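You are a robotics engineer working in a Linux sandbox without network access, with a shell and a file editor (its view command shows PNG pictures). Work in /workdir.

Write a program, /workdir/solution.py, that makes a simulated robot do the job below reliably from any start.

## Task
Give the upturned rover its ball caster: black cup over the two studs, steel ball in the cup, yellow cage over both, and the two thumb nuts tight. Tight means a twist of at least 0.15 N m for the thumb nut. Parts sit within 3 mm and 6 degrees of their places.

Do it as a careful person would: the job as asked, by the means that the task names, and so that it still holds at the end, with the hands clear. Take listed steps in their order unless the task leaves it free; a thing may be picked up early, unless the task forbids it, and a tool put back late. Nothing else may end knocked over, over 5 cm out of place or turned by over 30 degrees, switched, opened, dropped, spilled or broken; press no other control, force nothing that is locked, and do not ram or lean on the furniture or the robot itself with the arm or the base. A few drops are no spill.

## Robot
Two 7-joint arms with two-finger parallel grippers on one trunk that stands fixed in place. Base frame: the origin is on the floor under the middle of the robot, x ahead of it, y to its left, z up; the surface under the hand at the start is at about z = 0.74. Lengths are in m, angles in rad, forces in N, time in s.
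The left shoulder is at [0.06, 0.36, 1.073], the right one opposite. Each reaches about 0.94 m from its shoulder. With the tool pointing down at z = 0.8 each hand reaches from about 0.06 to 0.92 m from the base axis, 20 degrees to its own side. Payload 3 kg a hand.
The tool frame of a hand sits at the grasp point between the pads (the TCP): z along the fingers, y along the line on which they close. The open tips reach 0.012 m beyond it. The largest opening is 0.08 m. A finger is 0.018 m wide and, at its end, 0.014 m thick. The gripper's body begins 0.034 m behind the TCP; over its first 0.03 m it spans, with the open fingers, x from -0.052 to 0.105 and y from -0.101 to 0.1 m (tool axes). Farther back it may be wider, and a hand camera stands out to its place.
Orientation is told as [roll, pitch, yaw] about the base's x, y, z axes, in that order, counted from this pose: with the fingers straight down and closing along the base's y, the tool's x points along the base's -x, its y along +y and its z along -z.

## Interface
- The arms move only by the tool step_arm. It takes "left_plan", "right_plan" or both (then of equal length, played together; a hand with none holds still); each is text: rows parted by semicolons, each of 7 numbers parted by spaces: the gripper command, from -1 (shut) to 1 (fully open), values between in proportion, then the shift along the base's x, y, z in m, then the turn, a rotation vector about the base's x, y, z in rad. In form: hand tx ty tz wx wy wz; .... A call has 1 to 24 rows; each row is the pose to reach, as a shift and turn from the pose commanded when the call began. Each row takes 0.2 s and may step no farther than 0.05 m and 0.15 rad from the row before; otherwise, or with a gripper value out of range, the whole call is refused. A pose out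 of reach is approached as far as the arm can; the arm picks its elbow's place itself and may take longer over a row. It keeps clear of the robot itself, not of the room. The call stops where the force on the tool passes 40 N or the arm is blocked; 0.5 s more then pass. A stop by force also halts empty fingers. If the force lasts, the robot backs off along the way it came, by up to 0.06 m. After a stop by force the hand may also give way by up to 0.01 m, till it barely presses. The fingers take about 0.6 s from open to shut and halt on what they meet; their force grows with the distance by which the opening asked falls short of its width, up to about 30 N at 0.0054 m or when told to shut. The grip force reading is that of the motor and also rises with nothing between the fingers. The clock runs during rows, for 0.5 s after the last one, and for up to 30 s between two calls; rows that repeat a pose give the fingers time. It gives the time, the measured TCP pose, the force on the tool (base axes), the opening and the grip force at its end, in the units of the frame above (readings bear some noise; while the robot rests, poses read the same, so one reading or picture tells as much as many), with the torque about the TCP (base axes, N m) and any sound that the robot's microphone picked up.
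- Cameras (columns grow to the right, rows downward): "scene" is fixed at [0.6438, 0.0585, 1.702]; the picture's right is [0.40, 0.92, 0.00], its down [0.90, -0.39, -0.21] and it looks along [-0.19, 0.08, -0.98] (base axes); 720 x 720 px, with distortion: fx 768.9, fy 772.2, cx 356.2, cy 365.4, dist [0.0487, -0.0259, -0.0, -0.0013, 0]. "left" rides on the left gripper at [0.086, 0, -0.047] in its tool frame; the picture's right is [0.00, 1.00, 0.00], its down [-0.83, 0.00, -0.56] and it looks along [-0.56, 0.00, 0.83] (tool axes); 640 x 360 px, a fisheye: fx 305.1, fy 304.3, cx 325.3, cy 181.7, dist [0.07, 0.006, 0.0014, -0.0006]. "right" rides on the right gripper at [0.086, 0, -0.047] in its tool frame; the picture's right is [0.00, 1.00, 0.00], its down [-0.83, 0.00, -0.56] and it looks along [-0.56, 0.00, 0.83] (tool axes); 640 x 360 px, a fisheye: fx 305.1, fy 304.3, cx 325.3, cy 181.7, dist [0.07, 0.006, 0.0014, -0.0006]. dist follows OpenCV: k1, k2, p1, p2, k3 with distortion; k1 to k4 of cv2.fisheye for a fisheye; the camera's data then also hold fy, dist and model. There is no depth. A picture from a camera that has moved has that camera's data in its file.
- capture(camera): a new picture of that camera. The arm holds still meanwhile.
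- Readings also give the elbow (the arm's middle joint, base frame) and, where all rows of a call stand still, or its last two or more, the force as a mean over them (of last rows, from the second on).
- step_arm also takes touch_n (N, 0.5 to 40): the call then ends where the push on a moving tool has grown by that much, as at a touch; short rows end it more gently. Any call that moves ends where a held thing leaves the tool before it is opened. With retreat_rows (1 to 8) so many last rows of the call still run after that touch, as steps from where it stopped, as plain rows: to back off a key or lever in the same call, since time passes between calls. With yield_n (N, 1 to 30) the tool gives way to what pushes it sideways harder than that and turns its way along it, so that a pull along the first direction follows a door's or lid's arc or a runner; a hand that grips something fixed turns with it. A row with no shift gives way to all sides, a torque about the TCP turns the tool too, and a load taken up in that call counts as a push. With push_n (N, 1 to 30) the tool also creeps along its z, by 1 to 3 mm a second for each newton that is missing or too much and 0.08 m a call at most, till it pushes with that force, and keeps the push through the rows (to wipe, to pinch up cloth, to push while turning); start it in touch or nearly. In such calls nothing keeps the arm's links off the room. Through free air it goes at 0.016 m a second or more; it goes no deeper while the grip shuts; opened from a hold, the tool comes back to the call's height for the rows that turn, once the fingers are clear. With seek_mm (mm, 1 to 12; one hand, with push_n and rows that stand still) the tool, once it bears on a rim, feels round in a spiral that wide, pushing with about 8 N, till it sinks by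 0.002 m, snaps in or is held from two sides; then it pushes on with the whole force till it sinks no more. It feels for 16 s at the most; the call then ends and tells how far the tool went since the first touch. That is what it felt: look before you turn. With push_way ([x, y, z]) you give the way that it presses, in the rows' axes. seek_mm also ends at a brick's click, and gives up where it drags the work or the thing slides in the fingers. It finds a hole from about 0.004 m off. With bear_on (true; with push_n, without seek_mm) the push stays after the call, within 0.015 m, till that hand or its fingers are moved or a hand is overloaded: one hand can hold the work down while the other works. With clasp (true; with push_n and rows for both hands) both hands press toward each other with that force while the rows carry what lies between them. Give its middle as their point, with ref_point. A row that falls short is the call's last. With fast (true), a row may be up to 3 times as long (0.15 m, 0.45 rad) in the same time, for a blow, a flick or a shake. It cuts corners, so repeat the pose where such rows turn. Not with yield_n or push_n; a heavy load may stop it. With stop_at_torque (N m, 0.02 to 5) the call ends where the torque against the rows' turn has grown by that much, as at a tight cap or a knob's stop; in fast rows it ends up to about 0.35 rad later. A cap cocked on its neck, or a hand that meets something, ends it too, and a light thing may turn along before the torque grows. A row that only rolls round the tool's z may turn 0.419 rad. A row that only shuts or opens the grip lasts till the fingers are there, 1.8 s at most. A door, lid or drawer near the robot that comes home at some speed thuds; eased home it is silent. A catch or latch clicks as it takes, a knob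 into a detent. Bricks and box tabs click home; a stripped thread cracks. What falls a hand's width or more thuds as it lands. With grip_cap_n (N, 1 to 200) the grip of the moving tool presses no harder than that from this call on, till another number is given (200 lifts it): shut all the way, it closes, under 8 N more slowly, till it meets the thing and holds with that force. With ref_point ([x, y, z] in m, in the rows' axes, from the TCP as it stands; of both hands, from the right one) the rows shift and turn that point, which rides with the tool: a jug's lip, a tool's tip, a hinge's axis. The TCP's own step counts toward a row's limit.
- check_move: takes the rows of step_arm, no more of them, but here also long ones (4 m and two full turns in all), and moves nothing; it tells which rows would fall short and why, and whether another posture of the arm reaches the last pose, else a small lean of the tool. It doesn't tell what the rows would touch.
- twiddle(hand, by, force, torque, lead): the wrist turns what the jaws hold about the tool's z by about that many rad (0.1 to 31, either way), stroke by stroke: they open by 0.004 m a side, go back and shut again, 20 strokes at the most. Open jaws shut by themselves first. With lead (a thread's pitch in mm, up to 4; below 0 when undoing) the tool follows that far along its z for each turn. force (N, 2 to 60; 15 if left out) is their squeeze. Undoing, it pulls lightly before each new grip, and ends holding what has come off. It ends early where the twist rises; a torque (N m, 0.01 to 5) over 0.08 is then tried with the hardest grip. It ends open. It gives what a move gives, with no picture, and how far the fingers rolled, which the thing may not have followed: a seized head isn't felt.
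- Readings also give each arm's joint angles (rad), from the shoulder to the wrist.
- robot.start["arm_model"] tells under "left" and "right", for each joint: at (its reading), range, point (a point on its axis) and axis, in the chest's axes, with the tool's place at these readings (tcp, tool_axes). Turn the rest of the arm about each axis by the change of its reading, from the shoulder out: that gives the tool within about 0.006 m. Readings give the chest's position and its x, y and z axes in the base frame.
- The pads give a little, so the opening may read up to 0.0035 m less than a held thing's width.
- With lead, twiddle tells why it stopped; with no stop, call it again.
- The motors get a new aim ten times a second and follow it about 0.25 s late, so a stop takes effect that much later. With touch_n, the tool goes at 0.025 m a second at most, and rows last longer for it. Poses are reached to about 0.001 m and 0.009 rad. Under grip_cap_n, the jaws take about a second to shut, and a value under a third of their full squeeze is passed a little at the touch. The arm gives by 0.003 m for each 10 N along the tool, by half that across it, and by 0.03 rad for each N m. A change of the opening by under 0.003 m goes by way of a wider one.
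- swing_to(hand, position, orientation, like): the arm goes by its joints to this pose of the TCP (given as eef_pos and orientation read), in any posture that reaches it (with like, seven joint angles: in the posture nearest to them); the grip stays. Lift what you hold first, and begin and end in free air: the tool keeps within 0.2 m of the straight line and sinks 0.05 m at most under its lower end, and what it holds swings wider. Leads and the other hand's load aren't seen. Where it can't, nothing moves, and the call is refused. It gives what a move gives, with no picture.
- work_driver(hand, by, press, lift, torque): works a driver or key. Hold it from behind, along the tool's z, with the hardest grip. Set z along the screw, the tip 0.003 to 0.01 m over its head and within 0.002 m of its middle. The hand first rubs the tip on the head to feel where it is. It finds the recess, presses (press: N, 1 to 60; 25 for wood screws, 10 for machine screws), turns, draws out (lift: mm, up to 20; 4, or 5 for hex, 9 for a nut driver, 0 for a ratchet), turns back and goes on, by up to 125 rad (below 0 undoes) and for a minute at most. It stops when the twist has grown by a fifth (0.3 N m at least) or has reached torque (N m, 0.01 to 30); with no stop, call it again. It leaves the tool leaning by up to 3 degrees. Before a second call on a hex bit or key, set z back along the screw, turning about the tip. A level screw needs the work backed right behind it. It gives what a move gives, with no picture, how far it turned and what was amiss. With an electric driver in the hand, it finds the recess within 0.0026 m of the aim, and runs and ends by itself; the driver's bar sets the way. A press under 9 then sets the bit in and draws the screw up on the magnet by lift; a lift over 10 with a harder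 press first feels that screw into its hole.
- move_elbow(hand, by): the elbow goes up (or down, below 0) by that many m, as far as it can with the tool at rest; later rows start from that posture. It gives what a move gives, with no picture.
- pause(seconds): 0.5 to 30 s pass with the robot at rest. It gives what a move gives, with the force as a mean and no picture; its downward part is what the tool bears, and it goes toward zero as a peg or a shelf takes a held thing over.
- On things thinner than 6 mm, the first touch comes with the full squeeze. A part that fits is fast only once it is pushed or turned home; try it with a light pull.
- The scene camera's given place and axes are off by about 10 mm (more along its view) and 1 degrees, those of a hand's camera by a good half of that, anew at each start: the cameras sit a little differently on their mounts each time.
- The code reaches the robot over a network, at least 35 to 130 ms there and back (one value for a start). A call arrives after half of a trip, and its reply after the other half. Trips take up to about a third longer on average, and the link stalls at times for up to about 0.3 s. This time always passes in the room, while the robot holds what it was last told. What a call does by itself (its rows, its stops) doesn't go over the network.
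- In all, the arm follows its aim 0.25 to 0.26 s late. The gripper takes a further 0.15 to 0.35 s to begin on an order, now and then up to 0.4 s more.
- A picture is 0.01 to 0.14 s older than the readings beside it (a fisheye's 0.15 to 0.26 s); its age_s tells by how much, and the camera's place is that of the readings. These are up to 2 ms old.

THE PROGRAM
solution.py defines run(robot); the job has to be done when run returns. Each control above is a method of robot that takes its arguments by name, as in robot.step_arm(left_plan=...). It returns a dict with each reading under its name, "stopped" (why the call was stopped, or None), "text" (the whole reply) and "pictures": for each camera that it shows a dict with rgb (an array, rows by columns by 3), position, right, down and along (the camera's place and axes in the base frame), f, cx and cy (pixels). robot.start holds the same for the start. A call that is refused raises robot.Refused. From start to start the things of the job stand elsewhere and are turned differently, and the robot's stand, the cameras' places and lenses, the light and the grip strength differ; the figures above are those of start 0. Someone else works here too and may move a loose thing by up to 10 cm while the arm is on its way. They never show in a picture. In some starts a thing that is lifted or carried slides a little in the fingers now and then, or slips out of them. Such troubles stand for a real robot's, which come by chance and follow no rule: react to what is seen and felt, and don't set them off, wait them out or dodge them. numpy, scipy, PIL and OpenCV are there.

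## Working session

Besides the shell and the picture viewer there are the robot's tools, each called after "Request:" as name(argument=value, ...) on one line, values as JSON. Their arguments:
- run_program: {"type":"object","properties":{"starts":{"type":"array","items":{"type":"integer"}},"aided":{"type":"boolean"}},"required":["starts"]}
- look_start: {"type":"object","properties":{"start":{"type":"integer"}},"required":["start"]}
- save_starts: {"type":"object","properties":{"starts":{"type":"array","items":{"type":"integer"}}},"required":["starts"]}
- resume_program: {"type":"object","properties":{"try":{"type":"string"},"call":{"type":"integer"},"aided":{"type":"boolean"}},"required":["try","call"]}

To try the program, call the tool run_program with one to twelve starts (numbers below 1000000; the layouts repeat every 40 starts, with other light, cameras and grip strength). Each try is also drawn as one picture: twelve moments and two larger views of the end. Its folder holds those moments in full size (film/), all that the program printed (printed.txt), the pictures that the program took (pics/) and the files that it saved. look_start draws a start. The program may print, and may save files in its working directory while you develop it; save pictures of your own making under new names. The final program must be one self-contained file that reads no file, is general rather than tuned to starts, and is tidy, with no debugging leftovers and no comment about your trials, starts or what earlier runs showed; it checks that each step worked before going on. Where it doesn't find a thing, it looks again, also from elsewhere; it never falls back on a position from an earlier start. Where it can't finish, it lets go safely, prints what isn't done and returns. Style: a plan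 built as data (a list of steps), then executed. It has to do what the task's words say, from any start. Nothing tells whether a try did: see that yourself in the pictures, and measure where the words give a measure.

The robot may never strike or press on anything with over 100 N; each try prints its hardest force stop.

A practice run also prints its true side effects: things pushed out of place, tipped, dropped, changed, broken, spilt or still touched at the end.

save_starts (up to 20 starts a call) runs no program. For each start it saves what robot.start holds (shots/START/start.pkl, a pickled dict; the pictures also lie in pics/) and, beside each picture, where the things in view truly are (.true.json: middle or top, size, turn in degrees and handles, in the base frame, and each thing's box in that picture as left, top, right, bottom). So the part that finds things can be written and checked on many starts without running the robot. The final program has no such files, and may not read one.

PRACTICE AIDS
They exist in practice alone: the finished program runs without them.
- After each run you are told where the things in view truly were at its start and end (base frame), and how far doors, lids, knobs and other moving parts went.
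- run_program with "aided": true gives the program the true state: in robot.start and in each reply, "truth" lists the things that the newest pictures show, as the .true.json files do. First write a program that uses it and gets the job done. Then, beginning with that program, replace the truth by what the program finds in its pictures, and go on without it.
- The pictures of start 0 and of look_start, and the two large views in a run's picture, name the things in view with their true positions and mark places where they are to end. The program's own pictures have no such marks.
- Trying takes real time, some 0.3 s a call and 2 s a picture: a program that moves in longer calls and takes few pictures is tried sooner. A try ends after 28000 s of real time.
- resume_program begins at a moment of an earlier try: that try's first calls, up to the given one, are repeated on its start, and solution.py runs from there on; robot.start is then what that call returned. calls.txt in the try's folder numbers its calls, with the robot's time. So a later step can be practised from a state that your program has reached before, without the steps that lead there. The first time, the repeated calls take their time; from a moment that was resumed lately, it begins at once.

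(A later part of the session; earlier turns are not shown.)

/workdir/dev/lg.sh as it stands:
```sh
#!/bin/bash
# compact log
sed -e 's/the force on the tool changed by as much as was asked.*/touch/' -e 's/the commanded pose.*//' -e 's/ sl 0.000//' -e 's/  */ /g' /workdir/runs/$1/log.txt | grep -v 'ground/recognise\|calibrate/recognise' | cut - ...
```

Request:
run_program(starts=[3,4,8,9,12,13,14,39], aided=true)

```text
start 3: the program ran to its end; ended at 563 s after 303 calls; force stops 0; side effects: none; picture: runs/015_start3/film.png
truly, at the start (base frame, m): upturned rover middle [0.603, -0.108, 0.787], turned -163.0 degrees; caster cup middle [0.638, 0.2, 0.757], turned -90.0 degrees; steel ball middle [0.536, 0.102, 0.758], turned 52.0 degrees; caster cage middle [0.548, 0.2, 0.763], turned -90.0 degrees; thumb nut middle [0.71, 0.22, 0.746], turned -135.0 degrees; thumb nut middle [0.471, 0.093, 0.746], turned -44.0 degrees; eject button middle [0.741, 0.471, 1.014], slid to -0.0 (shut 0.0, open 0.002); disc tray middle [0.808, 0.532, 1.036], slid to 0.0 (shut 0.0, open 0.14); programming lead plug middle [0.732, 0.569, 0.968], turned -90.0 degrees; caster parts board middle [0.59, 0.16, 0.745], turned -90.0 degrees; model wheel middle [0.794, -0.2, 0.755], turned -58.0 degrees; memory stick middle [0.734, 0.334, 0.744], turned -70.0 degrees; fifteen-hole beam middle [0.778, 0.234, 0.749], turned -88.0 degrees; tower power button middle [0.741, 0.53, 0.854], slid to -0.0 (shut 0.0, open 0.002); wheels tray middle [0.82, -0.2, 0.76], turned -90.0 degrees; eleven-hole beam middle [0.806, 0.24, 0.749], turned -91.0 degrees
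truly, at the end (base frame, m): upturned rover middle [0.601, -0.105, 0.787], turned -163.0 degrees; caster cup middle [0.585, -0.052, 0.802], turned 17.0 degrees; steel ball middle [0.585, -0.052, 0.822], turned -65.0 degrees; caster cage middle [0.585, -0.052, 0.814], turned -163.0 degrees; thumb nut middle [0.535, -0.067, 0.808], turned 38.0 degrees; thumb nut middle [0.634, -0.037, 0.808], turned 137.0 degrees; main mouse middle [0.616, 0.524, 0.761], turned -48.0 degrees; hard mouse pad middle [0.587, 0.543, 0.741], turned -87.0 degrees; main mouse second button middle [0.646, 0.531, 0.767], slid to -0.0 (shut 0.0, open 0.001); tower power button middle [0.741, 0.53, 0.854], slid to -0.0 (shut 0.0, open 0.002)
truly, parts that move: eject button slides from 0 (shut) to 2 (open) mm: -0 at the start, -0 to -0 on the way, -0 at the end; disc tray slides from 0 (shut) to 140 (open) mm: 0 at the start, 0 to 0 on the way, 0 at the end; tower power button slides from 0 (shut) to 2 (open) mm: -0 at the start, -0 to -0 on the way, -0 at the end; main mouse main button slides from 0 (shut) to 1 (open) mm: -0 at the start, -0 to -0 on the way, -0 at the end; main mouse wheel turns from 0 (shut) to 360 (open) degrees: -0 at the start, -0 to -0 on the way, -0 at the end; main mouse second button slides from 0 (shut) to 1 (open) mm: -0 at the start, -0 to -0 on the way, -0 at the end
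  the first nut holds against 0.27 N m, 0.1 mm above the cage
  the second nut holds against 0.26 N m, -0.1 mm above the cage
The caster is fitted and both nuts are tight.

start 4: the program ran to its end; ended at 569 s after 366 calls; force stops 0; side effects: none; picture: runs/015_start4/film.png
truly, at the start (base frame, m): upturned rover middle [0.566, -0.069, 0.787], turned 6.0 degrees; caster cup middle [0.663, 0.218, 0.757], turned -90.0 degrees; steel ball middle [0.713, -0.054, 0.753], turned 79.0 degrees; caster cage middle [0.562, 0.182, 0.763], turned -83.0 degrees; thumb nut middle [0.622, 0.062, 0.751], turned 60.0 degrees; thumb nut middle [0.49, 0.077, 0.746], turned -109.0 degrees; caster parts board middle [0.615, 0.178, 0.745], turned -90.0 degrees; forty-tooth gear middle [0.78, 0.129, 0.747], turned -126.0 degrees; twenty-four-tooth gear middle [0.78, 0.07, 0.747], turned -50.0 degrees; fifteen-hole beam middle [0.778, 0.284, 0.749], turned -88.0 degrees; gears tray middle [0.81, 0.07, 0.76], turned -90.0 degrees; eleven-hole beam middle [0.806, 0.29, 0.749], turned -91.0 degrees; twenty-tooth gear middle [0.84, 0.129, 0.747], turned -111.0 degrees; eject button middle [0.741, 0.521, 1.014], slid to -0.0 (shut 0.0, open 0.002); beams tray middle [0.82, 0.29, 0.76], turned -90.0 degrees; thirty-six-tooth gear middle [0.78, 0.011, 0.747], turned -78.0 degrees
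truly, at the end (base frame, m): upturned rover middle [0.566, -0.069, 0.787], turned 6.0 degrees; caster cup middle [0.571, -0.124, 0.802], turned -174.0 degrees; steel ball middle [0.713, -0.054, 0.753], turned 79.0 degrees; caster cage middle [0.562, 0.182, 0.763], turned -83.0 degrees; thumb nut middle [0.622, 0.062, 0.751], turned 60.0 degrees; thumb nut middle [0.49, 0.077, 0.746], turned -109.0 degrees; main mouse middle [0.616, 0.574, 0.761], turned -48.0 degrees; hard mouse pad middle [0.587, 0.593, 0.741], turned -87.0 degrees; main mouse second button middle [0.646, 0.581, 0.767], slid to -0.0 (shut 0.0, open 0.001)
truly, parts that move: eject button slides from 0 (shut) to 2 (open) mm: -0 at the start, -0 to -0 on the way, -0 at the end; main mouse main button slides from 0 (shut) to 1 (open) mm: -0 at the start, -0 to -0 on the way, -0 at the end; main mouse wheel turns from 0 (shut) to 360 (open) degrees: -0 at the start, -0 to -0 on the way, -0 at the end; main mouse second button slides from 0 (shut) to 1 (open) mm: -0 at the start, -0 to -0 on the way, -0 at the end; tower power button slides from 0 (shut) to 2 (open) mm: -0 at the start, -0 to -0 on the way, -0 at the end; charger lid turns from 0 (shut) to 110 (open) degrees: -0 at the start, -0 to -0 on the way, -0 at the end
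  the cup does not show in its place
  no cup is to be seen
  no cup is to be seen
  no cup is to be seen
  no cup is to be seen
Not done: put the cup over the studs; put the ball in the cup; put the cage over both; put the first nut on its stud; tighten the first nut; put the second nut on its stud; tighten the second nut

start 8: the program ran to its end; ended at 609 s after 334 calls; force stops 0; side effects: none; picture: runs/015_start8/film.png
truly, at the start (base frame, m): upturned rover middle [0.662, -0.184, 0.787], turned 110.0 degrees; caster cup middle [0.668, 0.194, 0.757], turned -101.0 degrees; steel ball middle [0.758, 0.139, 0.753], turned 58.0 degrees; caster cage middle [0.598, 0.2, 0.763], turned -90.0 degrees; thumb nut middle [0.528, 0.224, 0.746], turned 151.0 degrees; thumb nut middle [0.757, -0.019, 0.746], turned -92.0 degrees; caster parts board middle [0.64, 0.16, 0.745], turned -90.0 degrees; eject button middle [0.791, 0.471, 1.014], slid to -0.0 (shut 0.0, open 0.002); fifteen-hole beam middle [0.828, 0.234, 0.749], turned -88.0 degrees; memory stick middle [0.784, 0.334, 0.744], turned -70.0 degrees; forty-tooth gear middle [0.83, 0.079, 0.747], turned -126.0 degrees; eleven-hole beam middle [0.856, 0.24, 0.749], turned -91.0 degrees; beams tray middle [0.87, 0.24, 0.76], turned -90.0 degrees; twenty-four-tooth gear middle [0.83, 0.02, 0.747], turned -50.0 degrees; thirteen-hole beam middle [0.884, 0.249, 0.749], turned -91.0 degrees; gears tray middle [0.86, 0.02, 0.76], turned -90.0 degrees
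truly, at the end (base frame, m): upturned rover middle [0.662, -0.183, 0.787], turned 109.0 degrees; caster cup middle [0.715, -0.165, 0.802], turned 110.0 degrees; steel ball middle [0.715, -0.165, 0.822], turned 65.0 degrees; caster cage middle [0.714, -0.165, 0.814], turned 110.0 degrees; thumb nut middle [0.698, -0.116, 0.808], turned 68.0 degrees; thumb nut middle [0.731, -0.214, 0.808], turned -34.0 degrees; main mouse middle [0.666, 0.524, 0.761], turned -48.0 degrees; hard mouse pad middle [0.637, 0.543, 0.741], turned -87.0 degrees
truly, parts that move: eject button slides from 0 (shut) to 2 (open) mm: -0 at the start, -0 to -0 on the way, -0 at the end; main mouse second button slides from 0 (shut) to 1 (open) mm: -0 at the start, -0 to -0 on the way, -0 at the end; main mouse wheel turns from 0 (shut) to 360 (open) degrees: -0 at the start, -0 to -0 on the way, -0 at the end
  the hand touched something beside the nut; choosing another grasp
  the first nut holds against 0.38 N m, 0.3 mm above the cage
  the second nut holds against 0.47 N m, 0.0 mm above the cage
The caster is fitted and both nuts are tight.

start 9: the program ran to its end; ended at 496 s after 308 calls; force stops 0; side effects: none; picture: runs/015_start9/film.png
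truly, at the start (base frame, m): upturned rover middle [0.745, -0.165, 0.787], turned 45.0 degrees; caster cup middle [0.774, 0.16, 0.757], turned 99.0 degrees; steel ball middle [0.695, 0.004, 0.753], turned -171.0 degrees; caster cage middle [0.698, 0.2, 0.763], turned -90.0 degrees; thumb nut middle [0.874, 0.146, 0.746], turned -75.0 degrees; thumb nut middle [0.614, 0.097, 0.746], turned 71.0 degrees; caster parts board middle [0.74, 0.16, 0.745], turned -90.0 degrees; eject button middle [0.891, 0.471, 1.014], slid to -0.0 (shut 0.0, open 0.002); memory stick middle [0.884, 0.334, 0.744], turned -70.0 degrees; fifteen-hole beam middle [0.928, 0.234, 0.749], turned -88.0 degrees
truly, at the end (base frame, m): upturned rover middle [0.741, -0.156, 0.787], turned 45.0 degrees; caster cup middle [0.78, -0.195, 0.802], turned -134.0 degrees; steel ball middle [0.695, 0.004, 0.753], turned -171.0 degrees; caster cage middle [0.698, 0.2, 0.763], turned -90.0 degrees; thumb nut middle [0.874, 0.146, 0.746], turned -75.0 degrees; thumb nut middle [0.614, 0.097, 0.746], turned 71.0 degrees
truly, parts that move: eject button slides from 0 (shut) to 2 (open) mm: -0 at the start, -0 to -0 on the way, -0 at the end; main mouse second button slides from 0 (shut) to 1 (open) mm: -0 at the start, -0 to -0 on the way, -0 at the end; tower power button slides from 0 (shut) to 2 (open) mm: -0 at the start, -0 to -0 on the way, -0 at the end; main mouse wheel turns from 0 (shut) to 360 (open) degrees: -0 at the start, -0 to -0 on the way, -0 at the end; main mouse main button slides from 0 (shut) to 1 (open) mm: -0 at the start, -0 to -0 on the way, -0 at the end; disc tray slides from 0 (shut) to 140 (open) mm: 0 at the start, 0 to 0 on the way, 0 at the end
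  the cup does not show in its place
  the hand touched something on its way down to the cup; choosing another grasp
  the hand touched something on its way down to the cup; choosing another grasp
  the hand touched something on its way down to the cup; choosing another grasp
  the cup lies out of reach
  the cup lies out of reach
  the cup lies out of reach
  the cup lies out of reach
Not done: put the cup over the studs; put the ball in the cup; put the cage over both; put the first nut on its stud; tighten the first nut; put the second nut on its stud; tighten the second nut

start 12: the program ran to its end; ended at 819 s after 450 calls; force stops 0; side effects: none; picture: runs/015_start12/film.png
truly, at the start (base frame, m): upturned rover middle [0.834, -0.15, 0.787], turned 98.0 degrees; caster cup middle [0.859, 0.225, 0.757], turned -85.0 degrees; steel ball middle [0.729, 0.137, 0.762], turned 15.0 degrees; caster cage middle [0.77, 0.217, 0.763], turned -85.0 degrees; thumb nut middle [0.809, 0.124, 0.751], turned 31.0 degrees; thumb nut middle [0.796, 0.006, 0.746], turned -21.0 degrees; eject button middle [0.941, 0.521, 1.014], slid to -0.0 (shut 0.0, open 0.002); caster parts board middle [0.815, 0.181, 0.745], turned -85.0 degrees
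truly, at the end (base frame, m): upturned rover middle [0.816, -0.157, 0.787], turned 98.0 degrees; caster cup middle [0.871, -0.148, 0.802], turned 99.0 degrees; steel ball middle [0.871, -0.148, 0.822], turned -20.0 degrees; caster cage middle [0.871, -0.148, 0.814], turned 99.0 degrees; thumb nut middle [0.864, -0.097, 0.808], turned -174.0 degrees; thumb nut middle [0.878, -0.2, 0.808], turned 9.0 degrees
truly, parts that move: eject button slides from 0 (shut) to 2 (open) mm: -0 at the start, -0 to -0 on the way, -0 at the end
  the first nut holds against 0.25 N m, -0.0 mm above the cage
  the second nut holds against 0.26 N m, -0.0 mm above the cage
The caster is fitted and both nuts are tight.

start 13: the program ran to its end; ended at 558 s after 379 calls; force stops 0; side effects: none; picture: runs/015_start13/film.png
truly, at the start (base frame, m): upturned rover middle [0.725, -0.155, 0.787], turned -92.0 degrees; caster cup middle [0.783, 0.108, 0.757], turned -96.0 degrees; steel ball middle [0.787, 0.031, 0.758], turned 130.0 degrees; caster cage middle [0.694, 0.142, 0.763], turned -90.0 degrees; thumb nut middle [0.688, -0.005, 0.751], turned -118.0 degrees; thumb nut middle [0.606, 0.082, 0.746], turned -153.0 degrees; caster parts board middle [0.736, 0.102, 0.745], turned -90.0 degrees
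truly, at the end (base frame, m): upturned rover middle [0.724, -0.151, 0.787], turned -89.0 degrees; caster cup middle [0.668, -0.152, 0.802], turned -89.0 degrees; steel ball middle [0.668, -0.152, 0.822], turned -160.0 degrees; caster cage middle [0.668, -0.152, 0.814], turned -89.0 degrees; thumb nut middle [0.715, 0.029, 0.751], turned -111.0 degrees; thumb nut middle [0.606, 0.082, 0.746], turned -153.0 degrees
  the cup stopped 12.5 mm from its seat; lining it up again
  the nut slipped out
  the first nut stopped -4.6 mm from its seat; lining it up again
  the first nut stopped -4.4 mm from its seat; lining it up again
  the first nut stopped -3.6 mm from its seat; lining it up again
  the first nut does not go down to its seat
  the left hand was stopped: stopped in row 1 (left hand): the held thing left the tool; the commanded pose is now the measured one
  the first nut stopped -5.1 mm from its seat; lining it up again
  the first nut stopped -4.0 mm from its seat; lining it up again
  the first nut stopped -5.8 mm from its seat; lining it up again
  the first nut does not go down to its seat
  the first nut stopped -4.7 mm from its seat; lining it up again
  the first nut stopped -6.0 mm from its seat; lining it up again
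  the first nut stopped -4.1 mm from its seat; lining it up again
  the first nut does not go down to its seat
Not done: put the first nut on its stud; tighten the first nut; put the second nut on its stud; tighten the second nut

start 14: the program ran to its end; ended at 840 s after 471 calls; force stops 0; side effects: none; picture: runs/015_start14/film.png
truly, at the start (base frame, m): upturned rover middle [0.793, -0.176, 0.787], turned 4.0 degrees; caster cup middle [0.838, 0.25, 0.757], turned -90.0 degrees; steel ball middle [0.736, -0.019, 0.753], turned -38.0 degrees; caster cage middle [0.757, 0.241, 0.763], turned -90.0 degrees; thumb nut middle [0.854, -0.047, 0.746], turned 48.0 degrees; thumb nut middle [0.668, 0.041, 0.746], turned 36.0 degrees; caster parts board middle [0.79, 0.21, 0.745], turned -90.0 degrees
truly, at the end (base frame, m): upturned rover middle [0.786, -0.19, 0.787], turned 0.0 degrees; caster cup middle [0.786, -0.247, 0.802], turned 180.0 degrees; steel ball middle [0.786, -0.247, 0.822], turned 127.0 degrees; caster cage middle [0.786, -0.247, 0.814], turned 0.0 degrees; thumb nut middle [0.733, -0.246, 0.808], turned -92.0 degrees; thumb nut middle [0.837, -0.246, 0.808], turned 17.0 degrees
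truly, parts that move: generator crank turns from 0 (shut) to 360 (open) degrees: -0 at the start, -0 to -0 on the way, -0 at the end; generator pinion turns from 0 (shut) to 360 (open) degrees: 0 at the start, 0 to 0 on the way, 0 at the end; top drawer slides from 0 (shut) to 380 (open) mm: 0 at the start, 0 to 0 on the way, 0 at the end; kitchen scale tare button slides from 0 (shut) to 2 (open) mm: -0 at the start, -0 to -0 on the way, -0 at the end
  the cup slipped out
  the right hand was stopped: stopped in row 1 (right hand): the held thing left the tool; the commanded pose is now the measured one
  the first nut holds against 0.38 N m, -0.2 mm above the cage
  the second nut holds against 0.31 N m, 0.0 mm above the cage
The caster is fitted and both nuts are tight.

start 39: the program ran to its end; ended at 817 s after 432 calls; force stops 0; side effects: none; picture: runs/015_start39/film.png
truly, at the start (base frame, m): upturned rover middle [0.768, -0.104, 0.787], turned 86.0 degrees; caster cup middle [0.771, 0.328, 0.757], turned -94.0 degrees; steel ball middle [0.859, 0.302, 0.753], turned 42.0 degrees; caster cage middle [0.681, 0.334, 0.763], turned -94.0 degrees; thumb nut middle [0.753, 0.107, 0.746], turned 6.0 degrees; thumb nut middle [0.718, 0.048, 0.746], turned 45.0 degrees; caster parts board middle [0.721, 0.291, 0.745], turned -94.0 degrees; nine-hole beam middle [0.91, -0.26, 0.745], turned -28.0 degrees; model wheel middle [0.944, -0.1, 0.755], turned -58.0 degrees
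truly, at the end (base frame, m): upturned rover middle [0.759, -0.112, 0.787], turned 82.0 degrees; caster cup middle [0.815, -0.119, 0.802], turned -97.0 degrees; steel ball middle [0.815, -0.119, 0.822], turned 168.0 degrees; caster cage middle [0.815, -0.119, 0.814], turned -98.0 degrees; thumb nut middle [0.822, -0.069, 0.808], turned 9.0 degrees; thumb nut middle [0.807, -0.172, 0.808], turned -116.0 degrees
truly, parts that move: main mouse second button slides from 0 (shut) to 1 (open) mm: -0 at the start, -0 to -0 on the way, -0 at the end; main mouse wheel turns from 0 (shut) to 360 (open) degrees: -0 at the start, -0 to -0 on the way, -0 at the end
  the first nut holds against 0.25 N m, -0.0 mm above the cage
  the second nut holds against 0.26 N m, 0.1 mm above the cage
The caster is fitted and both nuts are tight.
```

```bash
cd /workdir; dev/lg.sh 015_start4 | head -24; echo; dev/lg.sh 015_start9 | sed -n '6,36p'
```

```text
== #0 t=0
find the rover and the parts
 fit take_up/calibrate rover ['012r', '017r', '022r', '026r'] sup 0.76 at [ 0.572 -0.1248 0.79 ] yaw 0.103 moved [ 1.3 -2.6 -0. ] err [ 0.1 -0.1 -0. ] mount [-0.0039 0.00
 fit examine/recognise rover ['030r'] sup 0.81 at [ 0.5721 -0.1247 0.79 ] yaw 0.104 moved [0.2 1.7 0. ] err [0.3 0. 0. ]
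== #18 t=30.9
put the cup over the studs
 fit take_up/calibrate rover ['039l', '043l', '048l', '052l'] sup 0.75 at [ 0.5695 -0.1236 0.79 ] yaw 0.081 moved [-4.6 -4.6 -0. ] err [-2.3 1.1 -0. ] mount [-0.0036 0.00
 fit examine/recognise cup ['057l'] sup 0.94 at [0.6634 0.2177 0.7449] yaw 1.551 moved [-0.8 0.3 2.4] err [ 0.4 -0.3 -0.1]
 grasp #34 cup left cost 0.3 crowd 0.0 yaw 1.55 lean -0.00 direct True
 fit fetch/pick cup ['057l', '068l'] sup 0.73 at [0.6627 0.2178 0.7452] yaw 1.550 moved [-0.7 0.1 0.3] err [-0.3 -0.2 0.2]
 fit line_up/measure_grip cup ['077l'] sup 0.83 at [ 0.5718 -0.1241 0.8602] yaw 0.083 sl 0.003 moved [-1.1 -0.3 -0.1] err [-0.2 -0.1 0.2]
 fit trim_rover/rover_in rover ['077l'] sup 0.78 at [ 0.571 -0.124 0.79 ] yaw 0.081 moved [ 1.5 -0.4 0. ] err [-0.9 0.7 0. ]
 #55 t=88.8 ["stopped in row 7 (left hand): touch
 fit trim_rover/rover_in rover ['092l'] sup 0.79 at [ 0.571 -0.1237 0.79 ] yaw 0.082 moved [-0. 0.2 -0. ] err [-0.9 1. -0. ]
 fit install/shows_in_place cup ['092l'] sup 0.86 at [ 0.5727 -0.1232 0.7878] yaw 0.084 sl 0.007 moved [ 1.7 0.5 -2.2] err [ 1.7 0.8 -2.2]
 the cup does not show in its place
 fit examine/recognise cup ['105r'] sup 0.00 at [ 0.5888 -0.1128 0.7425] yaw 0.079 moved [0. 0. 0.] err [ 17.8 11.2 -47.5]
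 fit examine/recognise cup ['108r'] sup 0.13 at [ 0.4884 -0.0291 0.743 ] yaw 1.369 moved [ 5.6 -1.9 0.5] err [-82.6 94.9 -47. ]
 fit examine/recognise cup ['108r'] sup 0.00 at [ 0.5697 -0.1333 0.7425] yaw 0.157 moved [0. 0. 0.] err [ -1.3 -9.3 -47.5]
 fit examine/recognise cup ['125r'] sup 0.00 at [ 0.5896 -0.1144 0.7425] yaw 0.079 moved [0. 0. 0.] err [ 18.6 9.6 -47.5]
 fit examine/recognise cup ['145r'] sup 0.43 at [0.6765 0.0284 0.7425] yaw 1.486 moved [8.7 6.5 0. ] err [105.5 152.4 -47.5]
 fit examine/recognise cup ['148r'] sup 0.29 at [ 0.649 -0.0171 0.7417] yaw 1.271 moved [-8.7 -3.1 -0.8] err [ 78. 106.9 -48.3]
 fit examine/recognise cup ['152r'] sup 0.00 at [ 0.5906 -0.1059 0.7425] yaw 0.079 moved [0. 0. 0.] err [ 19.6 18.1 -47.5]
 fit examine/recognise cup ['165l'] sup 0.18 at [ 0.6681 -0.0427 0.7425] yaw 1.719 moved [1.4 0.2 0. ] err [ 97.1 81.3 -47.5]

put the cup over the studs
 fit take_up/calibrate cage ['038l', '042l', '046l', '050l'] sup 0.78 at [0.6981 0.1995 0.7453] yaw 1.573 moved [1.9 3.1 2.8] err [ 0.1 -0.5 0.3] mount [ 0.0003 0. -0.011
 fit examine/recognise cup ['054l'] sup 0.97 at [0.7741 0.1594 0.7447] yaw 1.736 moved [0. 0.5 2.2] err [ 0.1 -0.6 -0.3]
 grasp #35 cup left cost 4.0 crowd 0.0 yaw -1.41 lean -0.00 direct False
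 set down at [ 0.6412 -0.0573 0.7625]
 fit fetch/pick cup ['054l', '067l'] sup 0.83 at [0.7745 0.1591 0.745 ] yaw 1.736 moved [ 0.4 -0.3 0.3] err [ 0.5 -0.9 -0. ]
 #50 t=81.8 ["stopped in row 5 (left hand): touch
 fit examine/recognise cup ['093r'] sup 0.90 at [ 0.6409 -0.0552 0.7403] yaw 1.585 moved [ 0.5 3.3 -2.2] err [-0.1 0.8 0.3]
 fit fetch/rover_in rover ['093r'] sup 0.69 at [ 0.7857 -0.2014 0.79 ] yaw 0.787 moved [ 1.4 1.9 -0. ] err [1.8 3.9 0. ]
 grasp #56 cup right cost 2.7 crowd 0.7 yaw -0.51 lean -0.00 direct True
 fit fetch/pick cup ['093r', '101r'] sup 0.90 at [ 0.6411 -0.0549 0.7396] yaw 1.586 moved [ 0.2 0.3 -0.7] err [ 0.1 1.1 -0.4]
 fit line_up/measure_grip cup ['112r'] sup 0.88 at [ 0.7825 -0.2035 0.8605] yaw -2.357 sl 0.006 moved [-0.7 1.2 -0.1] err [-0.5 0.5 -0.5]
 fit trim_rover/rover_in rover ['112r'] sup 0.96 at [ 0.7844 -0.2044 0.79 ] yaw 0.789 moved [ 0.1 -1.1 0. ] err [0.5 0.9 0. ]
 #72 t=120.9 ["stopped in row 7 (right hand): touch
 fit trim_rover/rover_in rover ['124r'] sup 0.92 at [ 0.7845 -0.2043 0.79 ] yaw 0.791 moved [0.1 0.1 0. ] err [0.6 1. 0. ]
 fit install/shows_in_place cup ['124r'] sup 0.74 at [ 0.7857 -0.2061 0.7917] yaw 0.802 sl 0.006 moved [ 1.2 -1.9 1.7] err [ 0.7 -1.1 1.7]
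 the cup does not show in its place
 fit examine/recognise cup ['138r'] sup 0.00 at [ 0.8128 -0.1863 0.7425] yaw 0.785 moved [0. 0. 0.] err [ 27.8 18.7 -47.5]
 fit examine/recognise cup ['140r'] sup 0.10 at [ 0.6719 -0.1882 0.7425] yaw 2.354 moved [3.4 3.3 0. ] err [-113.1 16.8 -47.5]
 fit examine/recognise cup ['157r'] sup 0.21 at [ 0.6686 -0.1852 0.7425] yaw 2.375 moved [ 1.5 1.6 -0. ] err [-116.4 19.8 -47.5]
 fit examine/recognise cup ['191r'] sup 0.12 at [ 0.6738 -0.2019 0.7424] yaw 2.530 moved [ 7.7 -5.8 -0.1] err [-111.2 3.1 -47.6]
 fit examine/recognise cup ['191r'] sup 0.00 at [ 0.7977 -0.2134 0.7425] yaw 0.864 moved [0. 0. 0.] err [ 12.7 -8.4 -47.5]
 fit examine/recognise cup ['196r'] sup 1.00 at [ 0.8232 -0.1852 0.7425] yaw 0.789 moved [1.2 1.2 0. ] err [ 38.2 19.8 -47.5]
 fit fetch/rover_in rover ['196r'] sup 0.74 at [ 0.784 -0.2037 0.79 ] yaw 0.789 moved [-0.5 0.6 -0. ] err [0.1 1.6 0. ]
 grasp #121 cup right cost 25.5 crowd 23.1 yaw -0.26 lean -0.00 direct True
 rover shift [-0.03 0.05 0. ]
 fit examine/recognise rover ['203r'] sup 0.85 at [ 0.7843 -0.2032 0.79 ] yaw 0.790 moved [-2.5 0.4 0. ] err [0.4 2. 0. ]
 fit examine/recognise rover ['223r'] sup 0.85 at [ 0.7549 -0.1518 0.79 ] yaw 0.804 moved [-3.2 -0.4 0. ] err [0.3 1.8 0. ]
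 fit examine/recognise cup ['234r'] sup 0.75 at [ 0.784 -0.131 0.7425] yaw 0.799 moved [1.2 1.2 0. ] err [ 29. 22. -47.5]
 fit fetch/rover_in rover ['234r'] sup 0.86 at [ 0.7542 -0.1523 0.79 ] yaw 0.807 moved [-0.7 -0.6 -0. ] err [-0.4 1.3 0. ]
 grasp #146 cup right cost 30.5 crowd 28.6 yaw -0.25 lean -0.00 direct True
```

```bash
cd /workdir; dev/lg.sh 015_start13 | sed -n '6,110p'
```

```text
put the cup over the studs
 fit take_up/calibrate cage ['037l', '040l', '044l', '048l'] sup 0.80 at [0.6949 0.1425 0.7444] yaw 1.577 moved [-1.9 1.3 1.9] err [ 0.9 0.5 -0.6] mount [-0.0054 -0.0009 
 fit examine/recognise cup ['052l'] sup 0.92 at [0.7845 0.1083 0.7432] yaw 1.484 moved [0.1 1.4 0.7] err [ 1.5 0.3 -1.8]
 grasp #35 cup left cost 4.0 crowd 0.0 yaw -1.66 lean -0.00 direct False
 set down at [ 0.5992 -0.0341 0.7625]
 fit fetch/pick cup ['052l', '064l'] sup 0.88 at [0.7837 0.1085 0.7447] yaw 1.482 moved [-0.9 0.1 1.5] err [ 0.7 0.5 -0.3]
 #49 t=78.7 ["stopped in row 6 (left hand): touch
 fit examine/recognise cup ['089r'] sup 0.96 at [ 0.5991 -0.034 0.74 ] yaw 1.549 moved [-0. 1.8 -2.5] err [0.1 1. 0. ]
 fit fetch/rover_in rover ['089r'] sup 0.81 at [ 0.6677 -0.1522 0.79 ] yaw -1.609 moved [-0.9 -0.1 -0. ] err [-1.3 0.8 -0. ]
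 grasp #55 cup right cost 0.7 crowd 0.5 yaw 1.55 lean -0.00 direct True
 fit fetch/pick cup ['089r', '098r'] sup 0.84 at [ 0.5985 -0.0341 0.7399] yaw 1.548 moved [-0.7 -0.2 -0.1] err [-0.5 0.9 -0.1]
 fit line_up/measure_grip cup ['106r'] sup 0.87 at [ 0.6674 -0.1515 0.8588] yaw 1.581 sl 0.004 moved [-0.8 0.2 -0.2] err [-0.6 0.5 -0.2]
 fit trim_rover/rover_in rover ['106r'] sup 0.67 at [ 0.6671 -0.1524 0.79 ] yaw -1.606 moved [-1.5 -0.2 -0. ] err [-1.9 0.7 -0. ]
 #71 t=113.5 ["stopped in row 4 (right hand): touch
 #72 t=117.3 ['the right tool went since the first touch: [0.0004, -0.0033, -0.007]', 'stopped in row 2 (right hand): it sank and bears again, or is held from two sides; 
 the cup stopped 12.5 mm from its seat; lining it up again
 fit line_up/measure_grip cup ['120r'] sup 0.78 at [ 0.6672 -0.1499 0.8597] yaw 1.578 sl 0.138 moved [0.3 3.1 0.3] err [-0.8 3.1 8.7]
 fit trim_rover/rover_in rover ['120r'] sup 0.69 at [ 0.6675 -0.1524 0.79 ] yaw -1.604 moved [ 0.4 -0. -0. ] err [-1.6 0.6 -0. ]
 fit line_up/measure_grip cup ['122r'] sup 0.79 at [ 0.6672 -0.1531 0.8595] yaw 1.545 sl 0.012 moved [-0.3 -0.7 0.5] err [-0.8 0.9 0.5]
 fit trim_rover/rover_in rover ['122r'] sup 0.77 at [ 0.6674 -0.1525 0.79 ] yaw -1.606 moved [-0.1 -0.1 -0. ] err [-1.6 0.5 -0. ]
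 #84 t=130.0 ["stopped in row 7 (right hand): touch
 fit trim_rover/rover_in rover ['133r'] sup 0.77 at [ 0.6681 -0.1528 0.79 ] yaw -1.605 moved [ 0.7 -0.2 -0. ] err [-1. 0.3 -0. ]
 fit install/shows_in_place cup ['133r'] sup 0.80 at [ 0.6675 -0.153 0.7906] yaw -1.604 sl 0.015 moved [-0.6 -0.3 0.6] err [-0.5 -0. 0.6]
== #88 t=133.4
put the ball in the cup
 fit fetch/rover_in rover ['141l'] sup 0.83 at [ 0.6721 -0.1536 0.79 ] yaw -1.587 moved [ 4. -0.8 -0. ] err [ 3.1 -0.5 -0. ]
 grasp #92 ball left cost 1.0 crowd 0.3 yaw -1.31 lean -0.20 direct True
 ball ['141l', '149l'] sup 0.52 at [0.7874 0.0269 0.7455] moved [-0.5 0.6 3. ] err [ 1.4 -0.1 -0. ]
 fit trim_rover/rover_in rover ['158l'] sup 0.87 at [ 0.6695 -0.153 0.79 ] yaw -1.588 moved [ 1.5 -0.2 -0. ] err [ 0.5 0.1 -0. ]
 #113 t=170.0 ["stopped in row 3 (left hand): touch
 fit trim_rover/rover_in rover ['173l'] sup 0.88 at [ 0.6698 -0.1529 0.79 ] yaw -1.587 moved [ 0.2 0. -0. ] err [ 0.7 0.1 -0. ]
== #117 t=173.2
put the cage over both
 fit examine/recognise cage ['184r'] sup 0.92 at [0.6949 0.1439 0.7433] yaw 1.557 moved [0.3 0.3 0.8] err [ 0.9 1.9 -1.7]
 grasp #121 cage left cost 4.0 crowd 0.0 yaw -1.58 lean -0.00 direct False
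 set down at [ 0.6062 -0.0339 0.7655]
 fit fetch/pick cage ['184r', '202l'] sup 0.79 at [0.6947 0.1431 0.7447] yaw 1.572 moved [-0.2 -0.8 1.4] err [ 0.7 1.1 -0.3]
 #136 t=216.2 ["stopped in row 5 (left hand): touch
 fit examine/recognise cage ['227r'] sup 0.99 at [ 0.6043 -0.0342 0.7398] yaw 1.553 moved [-0.1 0.4 -2.7] err [-0.7 0.8 -0.2]
 fit fetch/rover_in rover ['227r'] sup 0.84 at [ 0.6673 -0.1524 0.79 ] yaw -1.609 moved [-2.5 0.6 -0. ] err [-1.8 0.7 -0. ]
 grasp #142 cage right cost 1.9 crowd 0.0 yaw -0.02 lean -0.00 direct True
 fit fetch/pick cage ['227r', '235r'] sup 0.90 at [ 0.6043 -0.0342 0.7393] yaw 1.551 moved [-0. -0. -0.5] err [-0.7 0.8 -0.7]
 fit line_up/measure_grip cage ['244r'] sup 0.86 at [ 0.6707 -0.1545 0.8569] yaw 1.554 sl 0.006 moved [0. 0.1 0.1] err [-0.3 0.5 -0.1]
 fit trim_rover/rover_in rover ['244r'] sup 0.95 at [ 0.6683 -0.1527 0.79 ] yaw -1.606 moved [-1.5 0.3 -0. ] err [-0.8 0.4 -0. ]
 #163 t=257.0 ["stopped in row 6 (right hand): touch
 fit trim_rover/rover_in rover ['260r'] sup 0.80 at [ 0.6684 -0.1526 0.79 ] yaw -1.605 moved [ 0.1 0.1 -0. ] err [-0.7 0.5 -0. ]
 fit install/shows_in_place cage ['260r'] sup 0.94 at [ 0.6682 -0.1533 0.7955] yaw -1.607 sl 0.003 moved [-0.2 -0.7 -0.6] err [-0.8 0.7 -0.5]
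== #167 t=260.1
put the first nut on its stud
 fit examine/recognise nut ['263r'] sup 0.78 at [ 0.6887 -0.0046 0.7426] yaw -0.000 moved [-0.8 -0.3 0.1] err [ 0.7 0.4 -2.4]
 fit fetch/rover_in rover ['263r'] sup 0.80 at [ 0.6673 -0.152 0.79 ] yaw -1.608 moved [-1.1 0.5 -0. ] err [-1.7 1. -0. ]
 grasp #170 nut left cost 1.0 crowd 0.9 yaw -1.31 lean -0.00 direct True
 fit fetch/pick nut ['263r', '276l'] sup 0.54 at [ 0.6889 -0.0048 0.7449] yaw 0.000 moved [ 0.3 -0.2 2.3] err [ 0.9 0.2 -0.1]
 the nut slipped out
 fit examine/recognise nut ['296r'] sup 0.74 at [ 0.654 -0.0535 0.7432] yaw 0.000 moved [-0.9 -2.4 0.7] err [-1. -0.5 3.2]
 fit examine/recognise nut ['298r'] sup 0.74 at [ 0.6536 -0.0529 0.742 ] yaw -0.000 moved [-0.8 -0.6 -0.5] err [-1.4 0.1 2. ]
 fit fetch/rover_in rover ['298r'] sup 0.86 at [ 0.6675 -0.152 0.79 ] yaw -1.607 moved [-0.8 0.6 -0. ] err [-1.5 1. -0. ]
 grasp #192 nut right cost 7.3 crowd 2.3 yaw 1.83 lean 0.55 direct False
 set down at [0.692 0.0298 0.7603]
 fit fetch/pick nut ['298r', '312r'] sup 0.75 at [ 0.6543 -0.0526 0.7403] yaw 0.000 moved [ 0.7 0.4 -1.6] err [-0.7 0.4 0.3]
 #208 t=325.9 ["stopped in row 6 (right hand): touch
 fit examine/recognise nut ['337l'] sup 0.81 at [0.6947 0.0255 0.7411] yaw 2.094 moved [-0.1 0.1 -1.4] err [ 1.7 -0.5 -3.9]
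 fit fetch/rover_in rover ['337l'] sup 0.86 at [ 0.6715 -0.1525 0.79 ] yaw -1.588 moved [ 3.1 0. -0. ] err [ 2.5 0.5 -0. ]
 grasp #214 nut left cost 0.2 crowd 0.0 yaw -1.31 lean -0.00 direct True
 fit fetch/pick nut ['337l', '346l'] sup 0.75 at [0.6938 0.0258 0.7442] yaw 2.094 moved [-1. 0.3 3.2] err [ 0.8 -0.2 -0.8]
 fit line_up/measure_grip nut ['354l'] sup 0.55 at [ 0.671 -0.1014 0.8656] yaw -1.608 sl 0.003 moved [1. 0.2 0.1] err [ 1. -0.4 -0.4]
 fit trim_rover/rover_in rover ['354l'] sup 0.82 at [ 0.6701 -0.1522 0.79 ] yaw -1.589 moved [ 1.7 0.4 -0. ] err [ 1.1 0.8 -0. ]
 the first nut stopped -4.6 mm from its seat; lining it up again
 fit line_up/measure_grip nut ['362l'] sup 0.58 at [ 0.6717 -0.1 0.8656] yaw -1.590 sl 0.001 moved [-0.2 -0.2 0.1] err [ 0.7 0. -0.4]
 fit trim_rover/rover_in rover ['362l'] sup 0.86 at [ 0.6699 -0.1523 0.79 ] yaw -1.588 moved [-0.2 -0.1 -0. ] err [ 0.9 0.7 -0. ]
 the first nut stopped -4.4 mm from its seat; lining it up again
 fit line_up/measure_grip nut ['375l'] sup 0.57 at [ 0.6707 -0.1009 0.8662] yaw -1.585 sl 0.004 moved [-0.3 -0.9 -0.2] err [ 0.7 0.1 -0.8]
 fit trim_rover/rover_in rover ['375l'] sup 0.92 at [ 0.6698 -0.1525 0.79 ] yaw -1.587 moved [-0.2 -0.2 -0. ] err [ 0.7 0.6 -0. ]
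 the first nut stopped -3.6 mm from its seat; lining it up again
 the first nut does not go down to its seat
 #256 t=392.1 ["stopped in row 6 (left hand): touch
 fit examine/recognise nut ['400l'] sup 0.68 at [0.6946 0.0246 0.7409] yaw -1.309 moved [-0.1 -0.1 -1.6] err [ 1.6 -0.4 -4.1]
 fit fetch/rover_in rover ['400l'] sup 0.85 at [ 0.6714 -0.1521 0.79 ] yaw -1.590 moved [ 1.6 0.4 -0. ] err [ 2.4 -0. -0. ]
 grasp #263 nut left cost 0.3 crowd 0.1 yaw -1.31 lean -0.00 direct True
 fit fetch/pick nut ['400l', '409l'] sup 0.67 at [0.6935 0.0249 0.7446] yaw -1.309 moved [-1.1 0.3 3.7] err [ 0.5 -0.1 -0.4]
 #272 t=416.2 ['stopped in row 1 (left hand): the held thing left the tool; 
 the left hand was stopped: stopped in row 1 (left hand): the held thing left the tool; 
 fit examine/recognise nut ['422l'] sup 0.76 at [0.7132 0.0306 0.7417] yaw -0.000 moved [-0.2 0. -0.8] err [ 1.2 0.6 -3.3]
 fit fetch/rover_in rover ['422l'] sup 0.84 at [ 0.6713 -0.152 0.79 ] yaw -1.589 moved [ 1.6 0.5 -0. ] err [ 2.3 0. -0. ]
 grasp #278 nut left cost 0.3 crowd 0.1 yaw -1.31 lean -0.00 direct True
 fit fetch/pick nut ['422l', '430l'] sup 0.67 at [0.7121 0.0308 0.7447] yaw -0.000 moved [-1.1 0.2 3.1] err [ 0.1 0.8 -0.3]
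 fit line_up/measure_grip nut ['438l'] sup 0.64 at [ 0.672 -0.0988 0.8635] yaw -1.590 sl 0.003 moved [ 0.4 0.3 -1.9] err [1. 0.2 0.5]
 fit trim_rover/rover_in rover ['438l'] sup 0.91 at [ 0.6699 -0.1521 0.79 ] yaw -1.590 moved [ 0.1 0.4 -0. ] err [ 0.8 -0.1 -0. ]
 the first nut stopped -5.1 mm from its seat; lining it up again
 fit line_up/measure_grip nut ['451l'] sup 0.59 at [ 0.6703 -0.1006 0.8642] yaw -1.596 sl 0.004 moved [ 0.2 -0.6 -0.6] err [0.3 0.4 0.2]
 fit trim_rover/rover_in rover ['451l'] sup 0.88 at [ 0.6699 -0.1518 0.79 ] yaw -1.588 moved [ 0.1 0.4 -0. ] err [ 0.9 0.3 -0. ]
 the first nut stopped -4.0 mm from its seat; lining it up again
 fit line_up/measure_grip nut ['460l'] sup 0.57 at [ 0.67 -0.1012 0.8652] yaw -1.587 sl 0.004 moved [0.1 0. 0.1] err [ 1. -0.2 0.2]
 fit trim_rover/rover_in rover ['460l'] sup 0.92 at [ 0.6697 -0.1521 0.79 ] yaw -1.589 moved [-0.2 -0.3 -0. ] err [ 0.7 -0. -0. ]
 the first nut stopped -5.8 mm from its seat; lining it up again
 the first nut does not go down to its seat
 #318 t=475.5 ["stopped in row 6 (left hand): touch
 fit examine/recognise nut ['482l'] sup 0.76 at [0.7135 0.0288 0.7412] yaw -1.313 moved [-0. -0.1 -1.3] err [ 1.5 -0.2 -3.8]
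 fit fetch/rover_in rover ['482l'] sup 0.85 at [ 0.6712 -0.1523 0.79 ] yaw -1.589 moved [ 1.4 -0.2 -0. ] err [ 2.1 -0.3 -0. ]
 grasp #324 nut left cost 0.4 crowd 0.2 yaw -1.57 lean -0.00 direct True
 fit fetch/pick nut ['482l', '490l'] sup 0.70 at [0.7126 0.0291 0.7445] yaw -1.313 moved [-0.9 0.3 3.4] err [ 0.6 0.1 -0.5]
 fit line_up/measure_grip nut ['498l'] sup 0.59 at [ 0.6706 -0.1001 0.8663] yaw -1.585 sl 0.003 moved [0.5 0.9 0.5] err [0.6 0.9 0.3]
 fit trim_rover/rover_in rover ['498l'] sup 0.91 at [ 0.67 -0.1521 0.79 ] yaw -1.591 moved [ 0.3 -0. -0. ] err [ 1. -0.1 -0. ]
 the first nut stopped -4.7 mm from its seat; lining it up again
 fit line_up/measure_grip nut ['512l'] sup 0.57 at [ 0.6705 -0.1011 0.8659] yaw -1.592 sl 0.004 moved [ 0.2 -0.9 -0.5] err [ 0.5 -0.1 -0.1]
```

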